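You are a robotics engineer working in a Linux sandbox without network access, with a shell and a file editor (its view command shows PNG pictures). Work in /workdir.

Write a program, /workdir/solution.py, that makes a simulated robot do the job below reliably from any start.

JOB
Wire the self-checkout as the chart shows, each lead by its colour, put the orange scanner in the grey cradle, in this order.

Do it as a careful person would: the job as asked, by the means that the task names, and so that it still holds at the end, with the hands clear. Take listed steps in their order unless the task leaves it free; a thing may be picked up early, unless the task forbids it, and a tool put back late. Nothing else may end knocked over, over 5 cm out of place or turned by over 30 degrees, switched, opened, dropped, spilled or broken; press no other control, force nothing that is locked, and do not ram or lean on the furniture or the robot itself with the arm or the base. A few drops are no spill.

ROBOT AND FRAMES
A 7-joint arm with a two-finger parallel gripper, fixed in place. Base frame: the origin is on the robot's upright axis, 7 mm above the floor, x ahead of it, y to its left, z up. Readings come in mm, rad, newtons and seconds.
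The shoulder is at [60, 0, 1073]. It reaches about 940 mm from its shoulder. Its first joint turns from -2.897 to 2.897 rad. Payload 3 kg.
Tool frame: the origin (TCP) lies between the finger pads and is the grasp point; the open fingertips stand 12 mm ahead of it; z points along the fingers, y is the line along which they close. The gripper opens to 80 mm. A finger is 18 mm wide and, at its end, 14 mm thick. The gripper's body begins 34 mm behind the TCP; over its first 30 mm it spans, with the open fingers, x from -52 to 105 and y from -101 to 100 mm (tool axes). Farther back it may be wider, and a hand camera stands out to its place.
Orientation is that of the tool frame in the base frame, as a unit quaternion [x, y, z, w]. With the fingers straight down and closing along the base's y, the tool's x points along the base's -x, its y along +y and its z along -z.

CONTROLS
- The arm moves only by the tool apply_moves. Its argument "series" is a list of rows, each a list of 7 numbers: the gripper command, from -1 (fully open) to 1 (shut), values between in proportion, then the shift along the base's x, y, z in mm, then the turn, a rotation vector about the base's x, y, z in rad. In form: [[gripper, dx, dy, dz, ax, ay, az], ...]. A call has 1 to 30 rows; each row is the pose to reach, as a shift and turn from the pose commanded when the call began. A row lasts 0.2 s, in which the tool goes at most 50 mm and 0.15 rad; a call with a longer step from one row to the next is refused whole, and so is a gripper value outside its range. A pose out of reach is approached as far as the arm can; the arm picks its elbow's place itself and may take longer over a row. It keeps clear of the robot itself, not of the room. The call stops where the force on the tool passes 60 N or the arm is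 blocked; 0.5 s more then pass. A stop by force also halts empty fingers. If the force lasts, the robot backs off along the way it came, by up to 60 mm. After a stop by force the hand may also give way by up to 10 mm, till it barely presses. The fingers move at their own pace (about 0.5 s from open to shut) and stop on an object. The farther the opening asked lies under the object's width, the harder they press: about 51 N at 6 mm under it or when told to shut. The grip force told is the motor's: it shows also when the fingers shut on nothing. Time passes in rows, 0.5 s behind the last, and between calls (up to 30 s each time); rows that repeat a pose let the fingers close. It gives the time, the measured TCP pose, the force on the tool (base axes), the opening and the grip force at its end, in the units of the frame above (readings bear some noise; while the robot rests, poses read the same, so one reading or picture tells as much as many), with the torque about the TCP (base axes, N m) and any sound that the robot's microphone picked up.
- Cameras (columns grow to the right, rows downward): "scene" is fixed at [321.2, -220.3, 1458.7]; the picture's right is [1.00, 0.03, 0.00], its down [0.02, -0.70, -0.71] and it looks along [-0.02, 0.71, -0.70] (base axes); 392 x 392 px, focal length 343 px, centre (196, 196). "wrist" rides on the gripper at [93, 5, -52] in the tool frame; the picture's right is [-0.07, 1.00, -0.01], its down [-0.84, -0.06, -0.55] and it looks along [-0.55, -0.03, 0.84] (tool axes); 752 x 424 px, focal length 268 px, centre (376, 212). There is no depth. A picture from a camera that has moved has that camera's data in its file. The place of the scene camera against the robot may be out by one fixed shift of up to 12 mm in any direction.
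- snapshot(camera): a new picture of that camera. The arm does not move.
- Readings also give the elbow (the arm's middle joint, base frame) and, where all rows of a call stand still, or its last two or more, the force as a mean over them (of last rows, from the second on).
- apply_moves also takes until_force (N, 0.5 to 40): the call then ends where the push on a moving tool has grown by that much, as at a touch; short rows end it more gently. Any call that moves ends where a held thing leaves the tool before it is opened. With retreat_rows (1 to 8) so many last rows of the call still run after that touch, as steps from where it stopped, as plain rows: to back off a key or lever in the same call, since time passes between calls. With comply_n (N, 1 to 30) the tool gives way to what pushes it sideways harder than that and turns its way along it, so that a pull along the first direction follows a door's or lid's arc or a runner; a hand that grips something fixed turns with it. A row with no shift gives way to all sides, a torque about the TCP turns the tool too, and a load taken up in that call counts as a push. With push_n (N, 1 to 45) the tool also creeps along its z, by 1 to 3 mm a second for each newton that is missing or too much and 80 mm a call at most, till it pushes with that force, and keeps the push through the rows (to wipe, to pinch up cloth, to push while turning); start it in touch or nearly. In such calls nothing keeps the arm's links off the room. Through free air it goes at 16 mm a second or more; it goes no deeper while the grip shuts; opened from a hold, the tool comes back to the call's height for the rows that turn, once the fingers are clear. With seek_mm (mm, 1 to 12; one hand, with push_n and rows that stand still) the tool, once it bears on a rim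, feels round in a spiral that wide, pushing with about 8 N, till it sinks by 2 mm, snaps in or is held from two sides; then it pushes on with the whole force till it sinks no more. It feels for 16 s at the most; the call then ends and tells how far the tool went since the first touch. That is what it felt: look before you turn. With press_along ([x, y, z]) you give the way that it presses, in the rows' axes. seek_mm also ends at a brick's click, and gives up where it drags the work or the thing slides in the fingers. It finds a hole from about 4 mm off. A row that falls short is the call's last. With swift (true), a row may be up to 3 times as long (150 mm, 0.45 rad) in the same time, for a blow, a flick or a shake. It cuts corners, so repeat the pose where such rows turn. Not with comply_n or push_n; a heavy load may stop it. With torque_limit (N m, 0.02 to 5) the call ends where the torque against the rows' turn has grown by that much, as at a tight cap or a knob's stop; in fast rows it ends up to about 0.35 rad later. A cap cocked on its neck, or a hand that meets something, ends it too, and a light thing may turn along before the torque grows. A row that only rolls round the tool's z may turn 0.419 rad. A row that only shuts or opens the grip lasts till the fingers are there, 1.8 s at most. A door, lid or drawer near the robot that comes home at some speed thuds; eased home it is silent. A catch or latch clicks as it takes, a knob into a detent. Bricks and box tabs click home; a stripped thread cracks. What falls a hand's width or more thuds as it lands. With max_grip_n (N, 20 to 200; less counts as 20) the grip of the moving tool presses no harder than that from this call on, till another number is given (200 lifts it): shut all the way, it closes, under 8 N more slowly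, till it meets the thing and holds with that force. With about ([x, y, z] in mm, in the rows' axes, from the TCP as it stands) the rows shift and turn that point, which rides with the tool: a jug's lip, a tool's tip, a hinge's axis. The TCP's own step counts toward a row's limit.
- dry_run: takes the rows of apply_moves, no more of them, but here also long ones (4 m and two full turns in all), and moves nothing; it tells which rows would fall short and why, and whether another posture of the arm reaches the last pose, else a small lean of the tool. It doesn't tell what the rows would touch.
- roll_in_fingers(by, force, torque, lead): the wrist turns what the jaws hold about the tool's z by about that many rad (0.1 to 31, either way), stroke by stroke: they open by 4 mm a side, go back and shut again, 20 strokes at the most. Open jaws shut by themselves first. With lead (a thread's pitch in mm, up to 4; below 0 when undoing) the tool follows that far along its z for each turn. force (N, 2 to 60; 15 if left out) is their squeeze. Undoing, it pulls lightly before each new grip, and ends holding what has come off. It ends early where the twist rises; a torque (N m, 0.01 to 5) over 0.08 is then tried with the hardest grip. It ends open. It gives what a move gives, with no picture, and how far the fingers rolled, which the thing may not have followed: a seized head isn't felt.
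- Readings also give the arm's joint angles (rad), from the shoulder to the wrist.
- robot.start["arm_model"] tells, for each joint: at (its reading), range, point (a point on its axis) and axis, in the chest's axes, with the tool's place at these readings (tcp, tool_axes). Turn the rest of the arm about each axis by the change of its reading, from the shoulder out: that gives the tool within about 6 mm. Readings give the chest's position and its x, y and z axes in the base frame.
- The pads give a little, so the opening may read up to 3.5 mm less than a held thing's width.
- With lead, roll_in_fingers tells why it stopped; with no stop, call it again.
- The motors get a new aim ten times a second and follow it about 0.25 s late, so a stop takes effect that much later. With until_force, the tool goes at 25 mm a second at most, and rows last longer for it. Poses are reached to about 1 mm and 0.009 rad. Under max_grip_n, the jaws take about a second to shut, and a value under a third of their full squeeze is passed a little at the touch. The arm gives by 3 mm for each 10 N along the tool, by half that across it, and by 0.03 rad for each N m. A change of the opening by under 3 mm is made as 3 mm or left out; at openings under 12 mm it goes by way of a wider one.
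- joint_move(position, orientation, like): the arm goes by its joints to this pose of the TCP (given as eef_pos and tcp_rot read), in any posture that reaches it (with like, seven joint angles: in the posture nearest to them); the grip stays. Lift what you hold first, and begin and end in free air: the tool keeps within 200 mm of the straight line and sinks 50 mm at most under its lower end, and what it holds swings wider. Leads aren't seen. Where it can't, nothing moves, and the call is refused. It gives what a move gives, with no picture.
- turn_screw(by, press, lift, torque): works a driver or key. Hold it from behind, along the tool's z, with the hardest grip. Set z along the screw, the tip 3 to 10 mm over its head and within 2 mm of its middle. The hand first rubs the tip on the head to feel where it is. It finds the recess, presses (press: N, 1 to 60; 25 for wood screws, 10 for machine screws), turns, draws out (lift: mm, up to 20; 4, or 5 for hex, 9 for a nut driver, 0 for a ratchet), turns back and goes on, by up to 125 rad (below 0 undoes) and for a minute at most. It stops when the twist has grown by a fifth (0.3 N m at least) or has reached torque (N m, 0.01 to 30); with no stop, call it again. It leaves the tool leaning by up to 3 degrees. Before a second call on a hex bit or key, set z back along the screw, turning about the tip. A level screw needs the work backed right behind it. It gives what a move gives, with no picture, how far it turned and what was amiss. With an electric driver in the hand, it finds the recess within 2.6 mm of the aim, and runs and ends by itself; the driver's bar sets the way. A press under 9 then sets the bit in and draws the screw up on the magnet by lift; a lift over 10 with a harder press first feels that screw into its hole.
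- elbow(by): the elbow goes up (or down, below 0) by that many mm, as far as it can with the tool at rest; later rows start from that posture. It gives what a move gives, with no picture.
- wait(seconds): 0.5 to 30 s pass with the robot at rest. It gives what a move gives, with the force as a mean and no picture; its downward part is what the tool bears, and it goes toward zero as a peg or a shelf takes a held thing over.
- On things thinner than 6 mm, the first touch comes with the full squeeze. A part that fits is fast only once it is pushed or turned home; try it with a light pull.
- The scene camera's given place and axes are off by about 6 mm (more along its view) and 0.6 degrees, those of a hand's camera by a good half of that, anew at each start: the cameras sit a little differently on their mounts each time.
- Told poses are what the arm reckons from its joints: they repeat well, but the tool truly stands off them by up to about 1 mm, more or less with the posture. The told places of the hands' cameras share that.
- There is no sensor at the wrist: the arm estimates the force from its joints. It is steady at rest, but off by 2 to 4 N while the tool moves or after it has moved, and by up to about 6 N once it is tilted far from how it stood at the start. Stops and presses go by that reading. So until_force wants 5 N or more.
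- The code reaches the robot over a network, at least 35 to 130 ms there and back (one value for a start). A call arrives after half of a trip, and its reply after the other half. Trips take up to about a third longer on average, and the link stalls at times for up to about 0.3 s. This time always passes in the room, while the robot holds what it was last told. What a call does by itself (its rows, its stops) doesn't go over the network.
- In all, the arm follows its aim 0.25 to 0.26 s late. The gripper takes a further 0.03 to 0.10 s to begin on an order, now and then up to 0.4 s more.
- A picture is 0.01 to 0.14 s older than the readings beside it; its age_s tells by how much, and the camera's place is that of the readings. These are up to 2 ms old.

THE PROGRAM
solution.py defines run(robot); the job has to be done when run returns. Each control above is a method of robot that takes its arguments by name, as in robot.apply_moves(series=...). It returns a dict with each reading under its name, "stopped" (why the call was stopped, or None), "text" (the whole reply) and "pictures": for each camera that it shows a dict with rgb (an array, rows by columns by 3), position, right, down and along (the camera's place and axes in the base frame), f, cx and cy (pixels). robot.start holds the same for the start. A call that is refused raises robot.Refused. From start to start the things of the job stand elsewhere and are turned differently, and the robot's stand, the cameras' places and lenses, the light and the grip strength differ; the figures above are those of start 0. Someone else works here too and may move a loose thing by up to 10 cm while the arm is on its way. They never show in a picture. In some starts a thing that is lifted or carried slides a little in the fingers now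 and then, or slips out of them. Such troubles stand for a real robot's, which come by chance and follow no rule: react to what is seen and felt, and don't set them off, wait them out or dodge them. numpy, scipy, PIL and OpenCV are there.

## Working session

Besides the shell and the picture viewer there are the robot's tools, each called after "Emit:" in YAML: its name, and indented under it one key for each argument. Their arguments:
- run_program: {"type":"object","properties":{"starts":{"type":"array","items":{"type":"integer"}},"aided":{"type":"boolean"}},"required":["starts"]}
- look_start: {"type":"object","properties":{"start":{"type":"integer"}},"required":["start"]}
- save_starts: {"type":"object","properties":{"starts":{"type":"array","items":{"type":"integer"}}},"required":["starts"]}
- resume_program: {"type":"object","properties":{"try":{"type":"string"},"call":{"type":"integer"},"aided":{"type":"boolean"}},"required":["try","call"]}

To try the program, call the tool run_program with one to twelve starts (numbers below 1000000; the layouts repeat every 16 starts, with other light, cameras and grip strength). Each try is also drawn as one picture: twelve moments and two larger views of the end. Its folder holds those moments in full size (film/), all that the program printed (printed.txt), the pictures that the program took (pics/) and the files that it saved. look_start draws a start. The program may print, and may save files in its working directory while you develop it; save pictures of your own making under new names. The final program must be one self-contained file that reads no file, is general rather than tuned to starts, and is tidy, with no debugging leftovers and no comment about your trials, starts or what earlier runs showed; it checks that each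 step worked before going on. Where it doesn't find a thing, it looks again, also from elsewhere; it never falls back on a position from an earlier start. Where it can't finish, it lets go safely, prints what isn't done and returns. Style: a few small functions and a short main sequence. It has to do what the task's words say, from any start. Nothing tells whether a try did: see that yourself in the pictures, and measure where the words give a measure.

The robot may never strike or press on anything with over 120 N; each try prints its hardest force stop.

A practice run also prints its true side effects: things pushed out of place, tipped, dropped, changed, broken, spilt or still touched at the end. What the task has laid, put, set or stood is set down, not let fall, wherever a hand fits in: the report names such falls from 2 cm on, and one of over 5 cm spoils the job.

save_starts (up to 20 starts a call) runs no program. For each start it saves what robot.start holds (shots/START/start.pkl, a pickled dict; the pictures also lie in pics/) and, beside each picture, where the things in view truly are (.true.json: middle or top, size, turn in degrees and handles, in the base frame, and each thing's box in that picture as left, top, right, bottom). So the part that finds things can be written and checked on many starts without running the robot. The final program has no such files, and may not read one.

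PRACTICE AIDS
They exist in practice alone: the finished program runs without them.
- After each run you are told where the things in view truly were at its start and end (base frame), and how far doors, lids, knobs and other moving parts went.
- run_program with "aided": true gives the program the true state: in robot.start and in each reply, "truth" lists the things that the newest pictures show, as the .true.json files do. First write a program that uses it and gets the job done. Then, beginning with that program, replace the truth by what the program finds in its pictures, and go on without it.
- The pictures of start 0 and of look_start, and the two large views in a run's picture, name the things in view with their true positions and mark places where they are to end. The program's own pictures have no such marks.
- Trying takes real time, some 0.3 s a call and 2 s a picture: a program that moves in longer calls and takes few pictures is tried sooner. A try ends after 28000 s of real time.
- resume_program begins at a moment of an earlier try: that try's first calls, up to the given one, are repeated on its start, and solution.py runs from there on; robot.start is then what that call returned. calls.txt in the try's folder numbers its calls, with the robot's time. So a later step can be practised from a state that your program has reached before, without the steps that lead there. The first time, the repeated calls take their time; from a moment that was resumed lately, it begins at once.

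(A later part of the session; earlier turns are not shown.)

```bash
cd /workdir && ls && wc -l src/* && cat src/g_act.py
```

```text
data.py
dev.py
e1.py
e2.py
e3.py
ed.py
kept.py
kin.py
lg
lib.py
mk
mos.py
off.py
ov.py
pf.py
pics
pv.py
runs
seg
shots
sm
solution.py
src
src_v1
src_v2
src_v3
st
start0
t1.py
t10.py
t11.py
t12.py
t13.py
t14.py
t15.py
t16.py
t17.py
t2.py
t3.py
t4.py
t5.py
t6.py
t7.py
t8.py
t9.py
tv.py
v
x5.py
   71 src/a_base.py
  170 src/b_arm.py
  137 src/c_survey.py
  136 src/d_see.py
   67 src/dev_log.py
  191 src/e_bench.py
  182 src/f_plan.py
  451 src/g_act.py
   21 src/x1.py
   35 src/x2.py
   21 src/x3.py
   51 src/x4.py
 1533 total
# ---------------------------------------------------------------- handling

def raised(pose, height=HOVER):
    return pose.shifted(max(height - pose.p[2], 0) * Z)


def lower(arm, pose, allowed):
    """Go down to the pose by feel; the fingers may bear on something up to so far above it."""
    arm.go(pose.shifted(26 * Z))
    if not arm.move(pose, step=3, until_force=7) and arm.pose.p[2] - pose.p[2] > allowed:
        raise Trouble("the fingers came down on something")


def rise(arm):
    """Lift the empty hand; where a cable has caught on it, give way to it, work the fingers and lift again."""
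    for opening in (45, 10, 80, 80):
        if arm.move(raised(arm.pose.shifted(30 * Z), 170), step=20, until_force=10) or not arm.reading["stopped"]:
            return
        print("HOOKED", arm.pose.p, arm.force)  # DEV
        arm.move(arm.pose.shifted(15 * arm.force / norm(arm.force)), step=5, until_force=7)
        arm.grip(opening)


def let_go(arm, opening):
    arm.grip(opening)
    rise(arm)


def shove(arm, start, end):
    arm.grip(0)
    arm.travel(raised(start))
    lower(arm, start, 6)
    arm.move(arm.pose.shifted(end.p - start.p), step=5, until_force=12)
    arm.move(arm.pose.shifted((start.p - end.p) * 8 / norm(start.p - end.p)))
    rise(arm)


def drag(arm, start, end):
    """Pinch a cable, lift it over what lies about, and lay it down at the end or short of where it holds back."""
    arm.grip(PINCH)
    arm.travel(raised(start))
    lower(arm, start, 2.5)
    arm.grip(0)
    if not 1 < arm.width < 7:
        arm.grip(PINCH)
        raise Trouble("the fingers did not shut on the cable alone")
    shift = end.p - start.p
    lift, inward = (24 + norm(shift) ** 2 / 800) * Z, max(shift[1], 0) * Y
    if not arm.move(start.shifted(0.3 * shift + 0.6 * inward + lift), end.shifted(lift), step=5, until_force=12):
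        print("CAUGHT")  # DEV
        end = tips_at(arm.pose.p - 20 * shift / norm(shift), 0.5, end.R)
    arm.move(end.shifted(3 * Z), step=5, until_force=7)
    let_go(arm, PINCH)


def set_down(arm, place):
    """Lower what is held till it stands and let it go; tells whether the tool got down to the place."""
    if arm.move(place.shifted(16 * Z), step=5, until_force=9):
        arm.move(place.shifted(-9 * Z), step=2, until_force=6)
    print("SETDOWN", arm.pose.p - place.p)  # DEV
    above = arm.pose.p[2] - place.p[2]
    let_go(arm, max(arm.width + 10, 32))
    return above < 4.5


def bring_over(arm, place, swing=0):
    """Bring what is held over the place or as near as its cable lets it, turned by as much of the swing as can be."""
    start = raised(arm.pose, 62)
    ends = [Pose([*place[:2], start.p[2]], turn(part * swing * Z) @ start.R) for part in (1, 0.75, 0.5, 0)]
    arm.move(start, next((end for end in ends if workable(arm, start, end)), ends[-1]), step=10, until_force=10)


def lay_at(arm, place, swing=0):
    bring_over(arm, place, swing)
    set_down(arm, tips_at(arm.pose.p, 6, arm.pose.R))


def roll_flat(bench, colour, plug):
    """Take a plug that lies on its side by its upper half, stretch the twist out of its cable and tip it over."""
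    arm, yaw = bench.arm, heading(plug.R[:, 0])
    arm.grip(arm.width + 4, max_grip_n=200)
    arm.go(tips_at(arm.pose.p, 9, hand(heading(arm.pose.R[:, 0]))), step=4)
    arm.grip(0)
    wish, swing = plug.p[0], 0
    for x in (bench.sockets[socket][0] for socket in bench.filled(colour)):
        wish, swing = x - 485 * np.sign(x), wrap(heading(-x * X) - yaw)
    bring_over(arm, bench.overview.free_spot(colour, [wish, -200], yaw + swing).p, swing)
    upright = arm.pose
    for side in np.roll((1, -1), len(bench.touched)):
        R = hand(heading(upright.R[:, 0]), lean=side * 50 * DEG)
        leaning = Pose([*upright.p[:2], 8 - (PALM @ R.T)[:, 2].min()], R)
        if fits([leaning], 50, bench.housings) and arm.reaches(leaning):
            arm.move(leaning, step=10, until_force=10)
            print("ROLL", side, arm.pose.p)  # DEV
            arm.grip(50)
            return arm.move(arm.pose.shifted(-40 * R[:, 2]), raised(upright, 130), step=10, until_force=10)
    return lay_at(arm, upright.p)


def grasp(bench, colour, thing, hold):
    """From above the thing, go down and shut the fingers on it, gently at first."""
    arm = bench.arm
    lower(arm, thing @ hold.tool.shifted(hold.entry * X), 1.5)
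    if hold.entry:
        arm.go(thing @ hold.tool, step=3, until_force=8)
    shut = arm.grip(0, max_grip_n=20)
    _, flat, on_its_side = abs(arm.width + 0.9 - 2 * HALF[colour]) < 1.2
    if shut and flat and arm.grip(arm.width + 4, max_grip_n=200) and arm.grip(0):
        return
    print("WIDTH", arm.width * 10)  # DEV
    if on_its_side:
        roll_flat(bench, colour, thing)
    arm.grip(hold.opening, max_grip_n=200)
    raise Trouble(f"the fingers did not shut squarely on the {colour} thing")


def pick(bench, colour, thing, hold):
    """Take the thing, after a last look at it, and lift it a little."""
    arm = bench.arm
    bench.touched.append(thing.p)
    arm.grip(hold.opening)
    arm.travel(raised(thing @ hold.tool))
    view = bench.view()
    seen, score = view.fit(colour, thing)
    moved = thing.inv()(seen.p)
    dev_truth(arm, "hover", colour, seen, score)  # DEV
    dev_keep(arm, view, "hover", colour, seen)  # DEV
    if score < SURE or norm(moved / [13, 8, 1]) > 1:
        raise Trouble(f"the {colour} thing is no longer where it was seen")
    seen = seen @ Pose(-moved * X)  # along the slanting view, the look from above is the better
    grasp(bench, colour, seen, hold)
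    for draw in hold.draws:
        arm.move(seen @ hold.tool.shifted(draw * X + 3 * Z), step=5, until_force=10)
    arm.go(arm.pose.shifted(35 * Z), step=12)
    if arm.width < 8:
        raise Trouble(f"the {colour} thing has slipped out")


def carry(arm, goal, climb):
    """Bring what is held to the goal, low at first, climbing so far and turning it late, in front of the devices."""
    start = arm.pose
    first, last = (np.array([pose.p[0], min(pose.p[1], -85), start.p[2]]) for pose in (start, goal))
    swing = arm.swing(start, goal)
    tilt = rotvec((turn(swing * Z) @ start.R).T @ goal.R)
    path = [Pose(first + gone * (last - first) + turned * climb * Z, turn(turned * swing * Z) @ start.R @ turn(gone * tilt))
            for gone, turned in ((0, 0), (0.5, 0.25), (0.85, 0.6), (1, 1))]
    if not arm.move(*path, goal, step=20, until_force=35):
        if arm.reading["stopped"]:
            raise Trouble(f"the carrying was {arm.reading['stopped']}")
        arm.travel(goal)


def held_now(bench, colour, tool):
    """The tool's pose on the held thing, which may have slid; the surer the camera is of that, the more it counts."""
    arm, view, sharp = bench.arm, bench.view(), colour != SCANNER
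    expected = arm.pose @ tool.inv()
    unmoved = view.fit(colour, expected, (0.7, 0.6, 0.5, 0.01, 0.015, 0.01), sharp)[1]
    seen, score = view.fit(colour, expected, (6, 0.6, 3, 0.01, 0.15 if sharp else 0.05, 0.01), sharp)
    dev_truth(arm, "expected", colour, expected, unmoved)  # DEV
    dev_truth(arm, "held", colour, seen, score)  # DEV
    dev_keep(arm, view, "held", colour, expected)  # DEV
    if score < SURE or arm.width < 8:
        raise Trouble(f"the {colour} thing has slipped out or sits badly in the fingers")
    slid, trust = expected.inv() @ seen, np.interp(score - unmoved, (0.02, 0.18), (0, 1))
    if trust > 0.3: print("SLID", slid.p * trust, rotvec(slid.R)[1] / DEG * trust)  # DEV
    return Pose(trust * slid.p * [1, 0, 1], turn(trust * rotvec(slid.R) * Y)).inv() @ tool


def free_hand(bench):
    """After trouble: put down what is still held and lift the hand."""
    arm = bench.arm
    if arm.opening == 0 and arm.width > 8:
        kind, wish = SCANNER if arm.width > 30 else LEADS[0], [0.8 * arm.pose.p[0], -130]
        lay_at(arm, Pose(bench.overview.free_spot(kind, wish, heading(arm.pose.R[:, 0])).p))
    else:
        let_go(arm, max(arm.opening, PINCH * (arm.width > 1)))


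# ---------------------------------------------------------------- the leads

SAG = 0.3  # the arm sinks by this part of what it gives under a level push


def press(arm, force, limit=-12):
    """Push toward the sockets bit by bit till a plug snaps, the force is reached or y is at the limit; then ease off."""
    while not arm.heard["snap"] and -arm.force[1] < force and arm.pose.p[1] < limit:
        if not arm.move(arm.commanded.shifted(np.clip((force + arm.force[1]) / 3.5, 2, 7) * (Y + SAG * Z)), step=2):
            break
    arm.move(arm.pose)


def push_in(arm, colour, home):
    """Push the held plug at its socket, and feel round if it meets the rim; tells whether the tip went in."""
    def entered():
        return arm.heard["snap"] or -8 < home.p[1] - arm.pose.p[1] < TIP[colour] - 3

    arm.heard["snap"] = 0
    arm.move(home, step=1.5, until_force=9)
    press(arm, 20)
    if entered() or not arm.move(arm.commanded, rest=3, push_n=12, seek_mm=4, press_along=(arm.frame.R @ Y).tolist()):
        press(arm, 30)
    print("PUSH", arm.pose.p - home.p, arm.heard["snap"])  # DEV
    return entered()


def press_from_behind(arm, housings):
    """Press a plug home that sticks in its socket, with the fingers astride its cable, where they cannot slide."""
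    upright, tilted = (tips_at(arm.pose.p, SOCKET_HEIGHT - 10, R) for R in (hand(heading(arm.pose.R[:, 0])), arm.pose.R))
    beside, opening = upright if fits([upright], 10, housings) else tilted, arm.opening
    arm.move(arm.pose.shifted(-20 * Y), beside.shifted(-42 * Y), step=10)
    arm.grip(10)
    arm.move(beside.shifted(-12 * Y), step=3, until_force=12)
    press(arm, 49, beside.p[1] - 8)
    print("ROCK", arm.pose.p - beside.p, arm.heard["snap"])  # DEV
    arm.move(arm.pose.shifted(-3 * Y))
    arm.grip(opening)


def plug_in(bench, colour, planned, socket):
    """Bring the held plug to the socket and push till it snaps in; if it does not, draw it out and try once more."""
    arm, seat, opening = bench.arm, bench.seat(socket), 2 * HALF[colour][1] + 5
    before = (seat @ planned).shifted(30 * Z - 40 * Y)
    carry(arm, before, 45)
    for _ in range(2):
        home = seat @ held_now(bench, colour, planned)
        ready = home.shifted(-(TIP[colour] + 4) * Y)
        if not fits([home.shifted(-4 * Y)], opening, bench.housings, 0):
            break
        arm.go(ready.shifted(14 * Z - 4 * Y), step=20)
        arm.go(ready, step=4, until_force=8)
        if push_in(arm, colour, home):
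            arm.grip(opening)
            if not arm.heard["snap"]:
                press_from_behind(arm, bench.housings)
            if arm.heard["snap"]:
                bench.plugged[socket] = colour
                return let_go(arm, opening)
            arm.go((seat @ planned).shifted(-4 * Y), step=5, until_force=10)
            arm.grip(0)
        arm.go(ready.shifted(-10 * Y), before, step=5, until_force=40)
        arm.travel(before)
    raise Trouble(f"the {colour} plug did not snap into the {socket}")


def plugs_in_turn(bench, plugs, sockets):
    """Pairs of plug and socket: first the untried plugs, the pairs that keep the lead uncrossed and the device's end."""
    left = sum(plug.R[:, 1] for plug in plugs)
    plugs = sorted(plugs, key=lambda plug: -plug.p @ left)
    return sorted(product(plugs, sockets), key=lambda pair: (
        bench.tries_at(pair[0].p), plugs.index(pair[0]) != sockets.index(pair[1]), pair[1].startswith("port")))


def lost_end(scene, colour, seat):
    """The cable from where it goes out of sight back to its socket, and a guess at its loose plug's place."""
    cable = scene.trace(colour, seat)[::-1]
    if len(cable) < 8:
        raise Trouble(f"the loose end of the {colour} lead is not found")
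    onward = -Y if cable[0, 1] < scene.bench.edge + 25 else (cable[0] - cable[1]) / CABLE_STEP
    print("FETCH", len(cable), cable[0])  # DEV
    beyond = cable[0] + np.outer((3, 2, 1), onward) * CABLE_STEP
    return np.vstack([beyond, cable]), cable[0] + onward * (CABLE_LENGTH + 20 - len(cable) * CABLE_STEP)


def shift_plug(scene, colour, plug, tries):
    """Lay a plug where the hand can take it to a socket, if it can be held at all as it lies; tells whether it was."""
    bench = scene.bench
    for swing in np.array([0, 45, -45]) * DEG:
        spot = bench.overview.free_spot(colour, [plug.p[0], -170], heading(plug.R[:, 0]) + swing)
        if (any(hand_turns(bench.arm, colour, spot, bench.seat(bench.empty(colour)[0])))
                and (hold := plan_hold(scene, colour, plug, spot, tries))):
            print("SHIFT", spot.p, swing / DEG)  # DEV
            pick(bench, colour, plug, hold)
            lay_at(bench.arm, Pose(spot.p, turn(swing * Z)))
            return True
    return False


def tow(bench, colour, plugs):
    """Take a lead by its cable and tow one of these plugs, or else its unseen loose end, into the open."""
    marks = plugs or [bench.seat(socket) for socket in bench.filled(colour)]
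    if not marks:
        raise Trouble(f"the {colour} lead is not found")
    bench.look_down(marks[0].p[0], -220, 310)
    scene = Scene(bench)
    ends = [(scene.trace(colour, plug), plug.p) for plug in plugs] or [lost_end(scene, colour, marks[0])]
    start, end = plan_drag(scene, colour, ends)
    bench.touched.append(start.p)
    drag(bench.arm, start, end)


def wire_step(bench, colour, tries):
    """Plug in one end of a lead or, where neither can be taken as it lies, tow one into the open."""
    empty, close_ups = bench.empty(colour), {}
    plugs = bench.scene.things[colour][:len(empty)]
    cornered = [plug for plug in plugs if not bench.edge + 40 < plug.p[1] < -75 and tries < 3]
    for seen, socket in plugs_in_turn(bench, plugs, empty):
        if seen not in (cornered or plugs):
            continue
        if seen not in close_ups:
            close_ups[seen] = bench.look_closer(colour, seen), bench.scene
            print("NEXT", colour, seen.p, round(heading(seen.R[:, 0]) / DEG), socket, "t", bench.arm.reading["t"])  # DEV
        plug, scene = close_ups[seen]
        if plug and (hold := plan_hold(scene, colour, plug, bench.seat(socket), tries)):
            pick(bench, colour, plug, hold)
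            return plug_in(bench, colour, hold.tool, socket)
    if not any(shift_plug(scene, colour, plug, tries) for plug, scene in close_ups.values() if plug):
        tow(bench, colour, [plug for plug, _ in close_ups.values() if plug])


def check_plugs(bench):
    """Look at the filled sockets, and strike out those whose plug is not there."""
    for x in (-270, 0, 270):
        bench.look_down(x, -120, 200)
        view = bench.view()
        for socket, colour in list(bench.plugged.items()):
            seat = bench.seat(socket)
            if abs(seat.p[0] - x) < 135:
                seen, score = view.fit(colour, seat, (3, 1, 0, 0, 0, 0.03))
                dev_truth(bench.arm, "check " + socket + str((seen.p - seat.p).round(1)), colour, seat, score)  # DEV
                if score < 0.3:
                    del bench.plugged[socket]


# ---------------------------------------------------------------- the scanner

def move_scanner(bench, scanner, goal, tries):
    """Lay the scanner at the goal and tell whether it sits; where it can't be taken, push it into the open."""
    arm = bench.arm
    if not scanner:
        raise Trouble("the scanner is no longer where it was seen")
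    for scanner.R in sorted([scanner.R, scanner.R @ turn(np.pi * Z)], key=lambda R: -R[:, 0] @ goal.R[:, 0]):
        if hold := plan_hold(bench.scene, SCANNER, scanner, goal, tries):
            pick(bench, SCANNER, scanner, hold)
            over = (goal @ hold.tool).shifted(25 * Z)
            carry(arm, raised(over, 65).shifted(min(-90 - over.p[1], 0) * Y), 10)
            place = goal @ held_now(bench, SCANNER, hold.tool)
            arm.go(place.shifted(25 * Z + (arm.pose.p - place.p) * Y), place.shifted(25 * Z), step=20)
            return set_down(arm, place)
    start, end = plan_shove(bench.scene, scanner)
    bench.touched.append(start.p)
    shove(arm, start, end)
    return False


def off_cradle(bench):
    """How far the scanner lies off the middle of its cradle."""
    goal = bench.cradled()
    bench.arm.travel(bench.arm.aimed(goal.p, hand(90 * DEG, 35 * DEG), 200))
    seen, score = bench.view().fit(SCANNER, goal, (6, 3, 0, 0, 0, 0.1))
    dev_truth(bench.arm, "cradled", SCANNER, seen, score)  # DEV
    print("CRADLE", (seen.p - goal.p)[:2].round(1), round(score, 2))  # DEV
    if score < SURE:
        raise Trouble("the scanner is not found")
    return seen.p - goal.p


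def scanner_step(bench, tries):
    """Lay the scanner in its cradle, from the table or from where it sits askew; tells whether it is in."""
    goal = bench.cradled() @ Pose(1.5 * Z, turn(4 * DEG * X))  # the lean keeps the hand off the printer
    loose = bench.scene.things[SCANNER]
    scanner = bench.look_closer(SCANNER, loose[0]) if loose else goal.shifted(off_cradle(bench) + 2 * Z)
    return move_scanner(bench, scanner, goal, tries) and norm(off_cradle(bench)) < 7


# ---------------------------------------------------------------- the job

def attempt(bench, action, *arguments):
    """Run a step; after trouble, free the hand."""
    try:
        return action(bench, *arguments)
    except Trouble as trouble:
        print("Trying again:", trouble)
        with suppress(Trouble):
            free_hand(bench)
        return False


def scanner_aside(bench, tries):
    """Lay the scanner at the table's right end, where no cable will fall on it; tells whether it is there."""
    bench.look_down(330, -220, 330)
    spot, found = Scene(bench).free_spot(SCANNER, [490, -230], 0), bench.search(SCANNER).things[SCANNER]
    if not found:
        raise Trouble("the scanner is not found")
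    return found[0].p[0] > 400 or move_scanner(bench, bench.look_closer(SCANNER, found[0]), spot, tries)


def lead_aside(bench, colour, beyond):
    """Tow a lead that lies on the left out of the others' way by its bight; tells whether none of it is in the way."""
    bench.look_down(-280, -220, 330)
    scene = Scene(bench)
    ends = [(scene.trace(colour, plug), plug.p) for plug in scene.things[colour] if beyond < plug.p[0] < 50]
    if ends:
        start, end = plan_drag(scene, colour, ends, pulls_aside, CABLE_LENGTH / 2)
        bench.touched.append(start.p)
        drag(bench.arm, start, end)
    return not ends


def undone(bench):
    """The leads that are still to be plugged in, in a turn that keeps their loops off each other's plugs, and the scanner."""
    leads = [bench.wiring[device] for device in ("reader", "printer", "router", "card terminal")]
    return [colour for colour in leads if bench.empty(colour)] + [SCANNER] * (not bench.scanner_in)


def make_room(bench):
    any(attempt(bench, scanner_aside, tries) for tries in range(9))
    any(attempt(bench, lead_aside, bench.wiring["card terminal"], x) for x in (-330, -290, -250))


def step(bench, colour, tries):
    bench.search(colour, len(bench.empty(colour)) or 1)
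    if colour == SCANNER:
        bench.scanner_in = scanner_step(bench, tries)
    else:
        wire_step(bench, colour, tries)


def work(bench):
    """Do step after step, checking each, till all is done; a lead that resists waits till the others are in."""
    tries = Counter()
    for _ in range(70):
        todo = [colour for colour in undone(bench) if tries[colour] < 16]
        if not todo:
            return
        colour, filled = min(todo, key=lambda colour: (colour == SCANNER, tries[colour] // 10)), len(bench.plugged)
        attempt(bench, step, colour, tries[colour] % 10)
        tries[colour] += 1
        if len(bench.plugged) > filled:
            tries[colour], bench.touched = 0, []
        if bench.arm.heard.pop("pop", 0) or filled < len(bench.plugged) == len(bench.wiring):
            attempt(bench, check_plugs)


def run(robot):
    robot = Logged(robot)  # DEV
    arm = Arm(robot)
    robot.arm = arm  # DEV
    try:
        if dev_resume(arm): return  # DEV
        bench = Bench(arm)
        dev_cal(bench)  # DEV
        bench.wiring = read_chart(bench)
        make_room(bench)
        work(bench)
        bench.look_down(0, -220, 330)
        dev_end(bench, bench.wiring, bench.scanner_in)  # DEV
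        for colour in undone(bench):
            print("Not done:", "the scanner is not in its cradle" if colour == SCANNER else f"the {colour} lead is not plugged in")
    except Trouble as trouble:
        print("Not done:", trouble)
        let_go(arm, 80)
```

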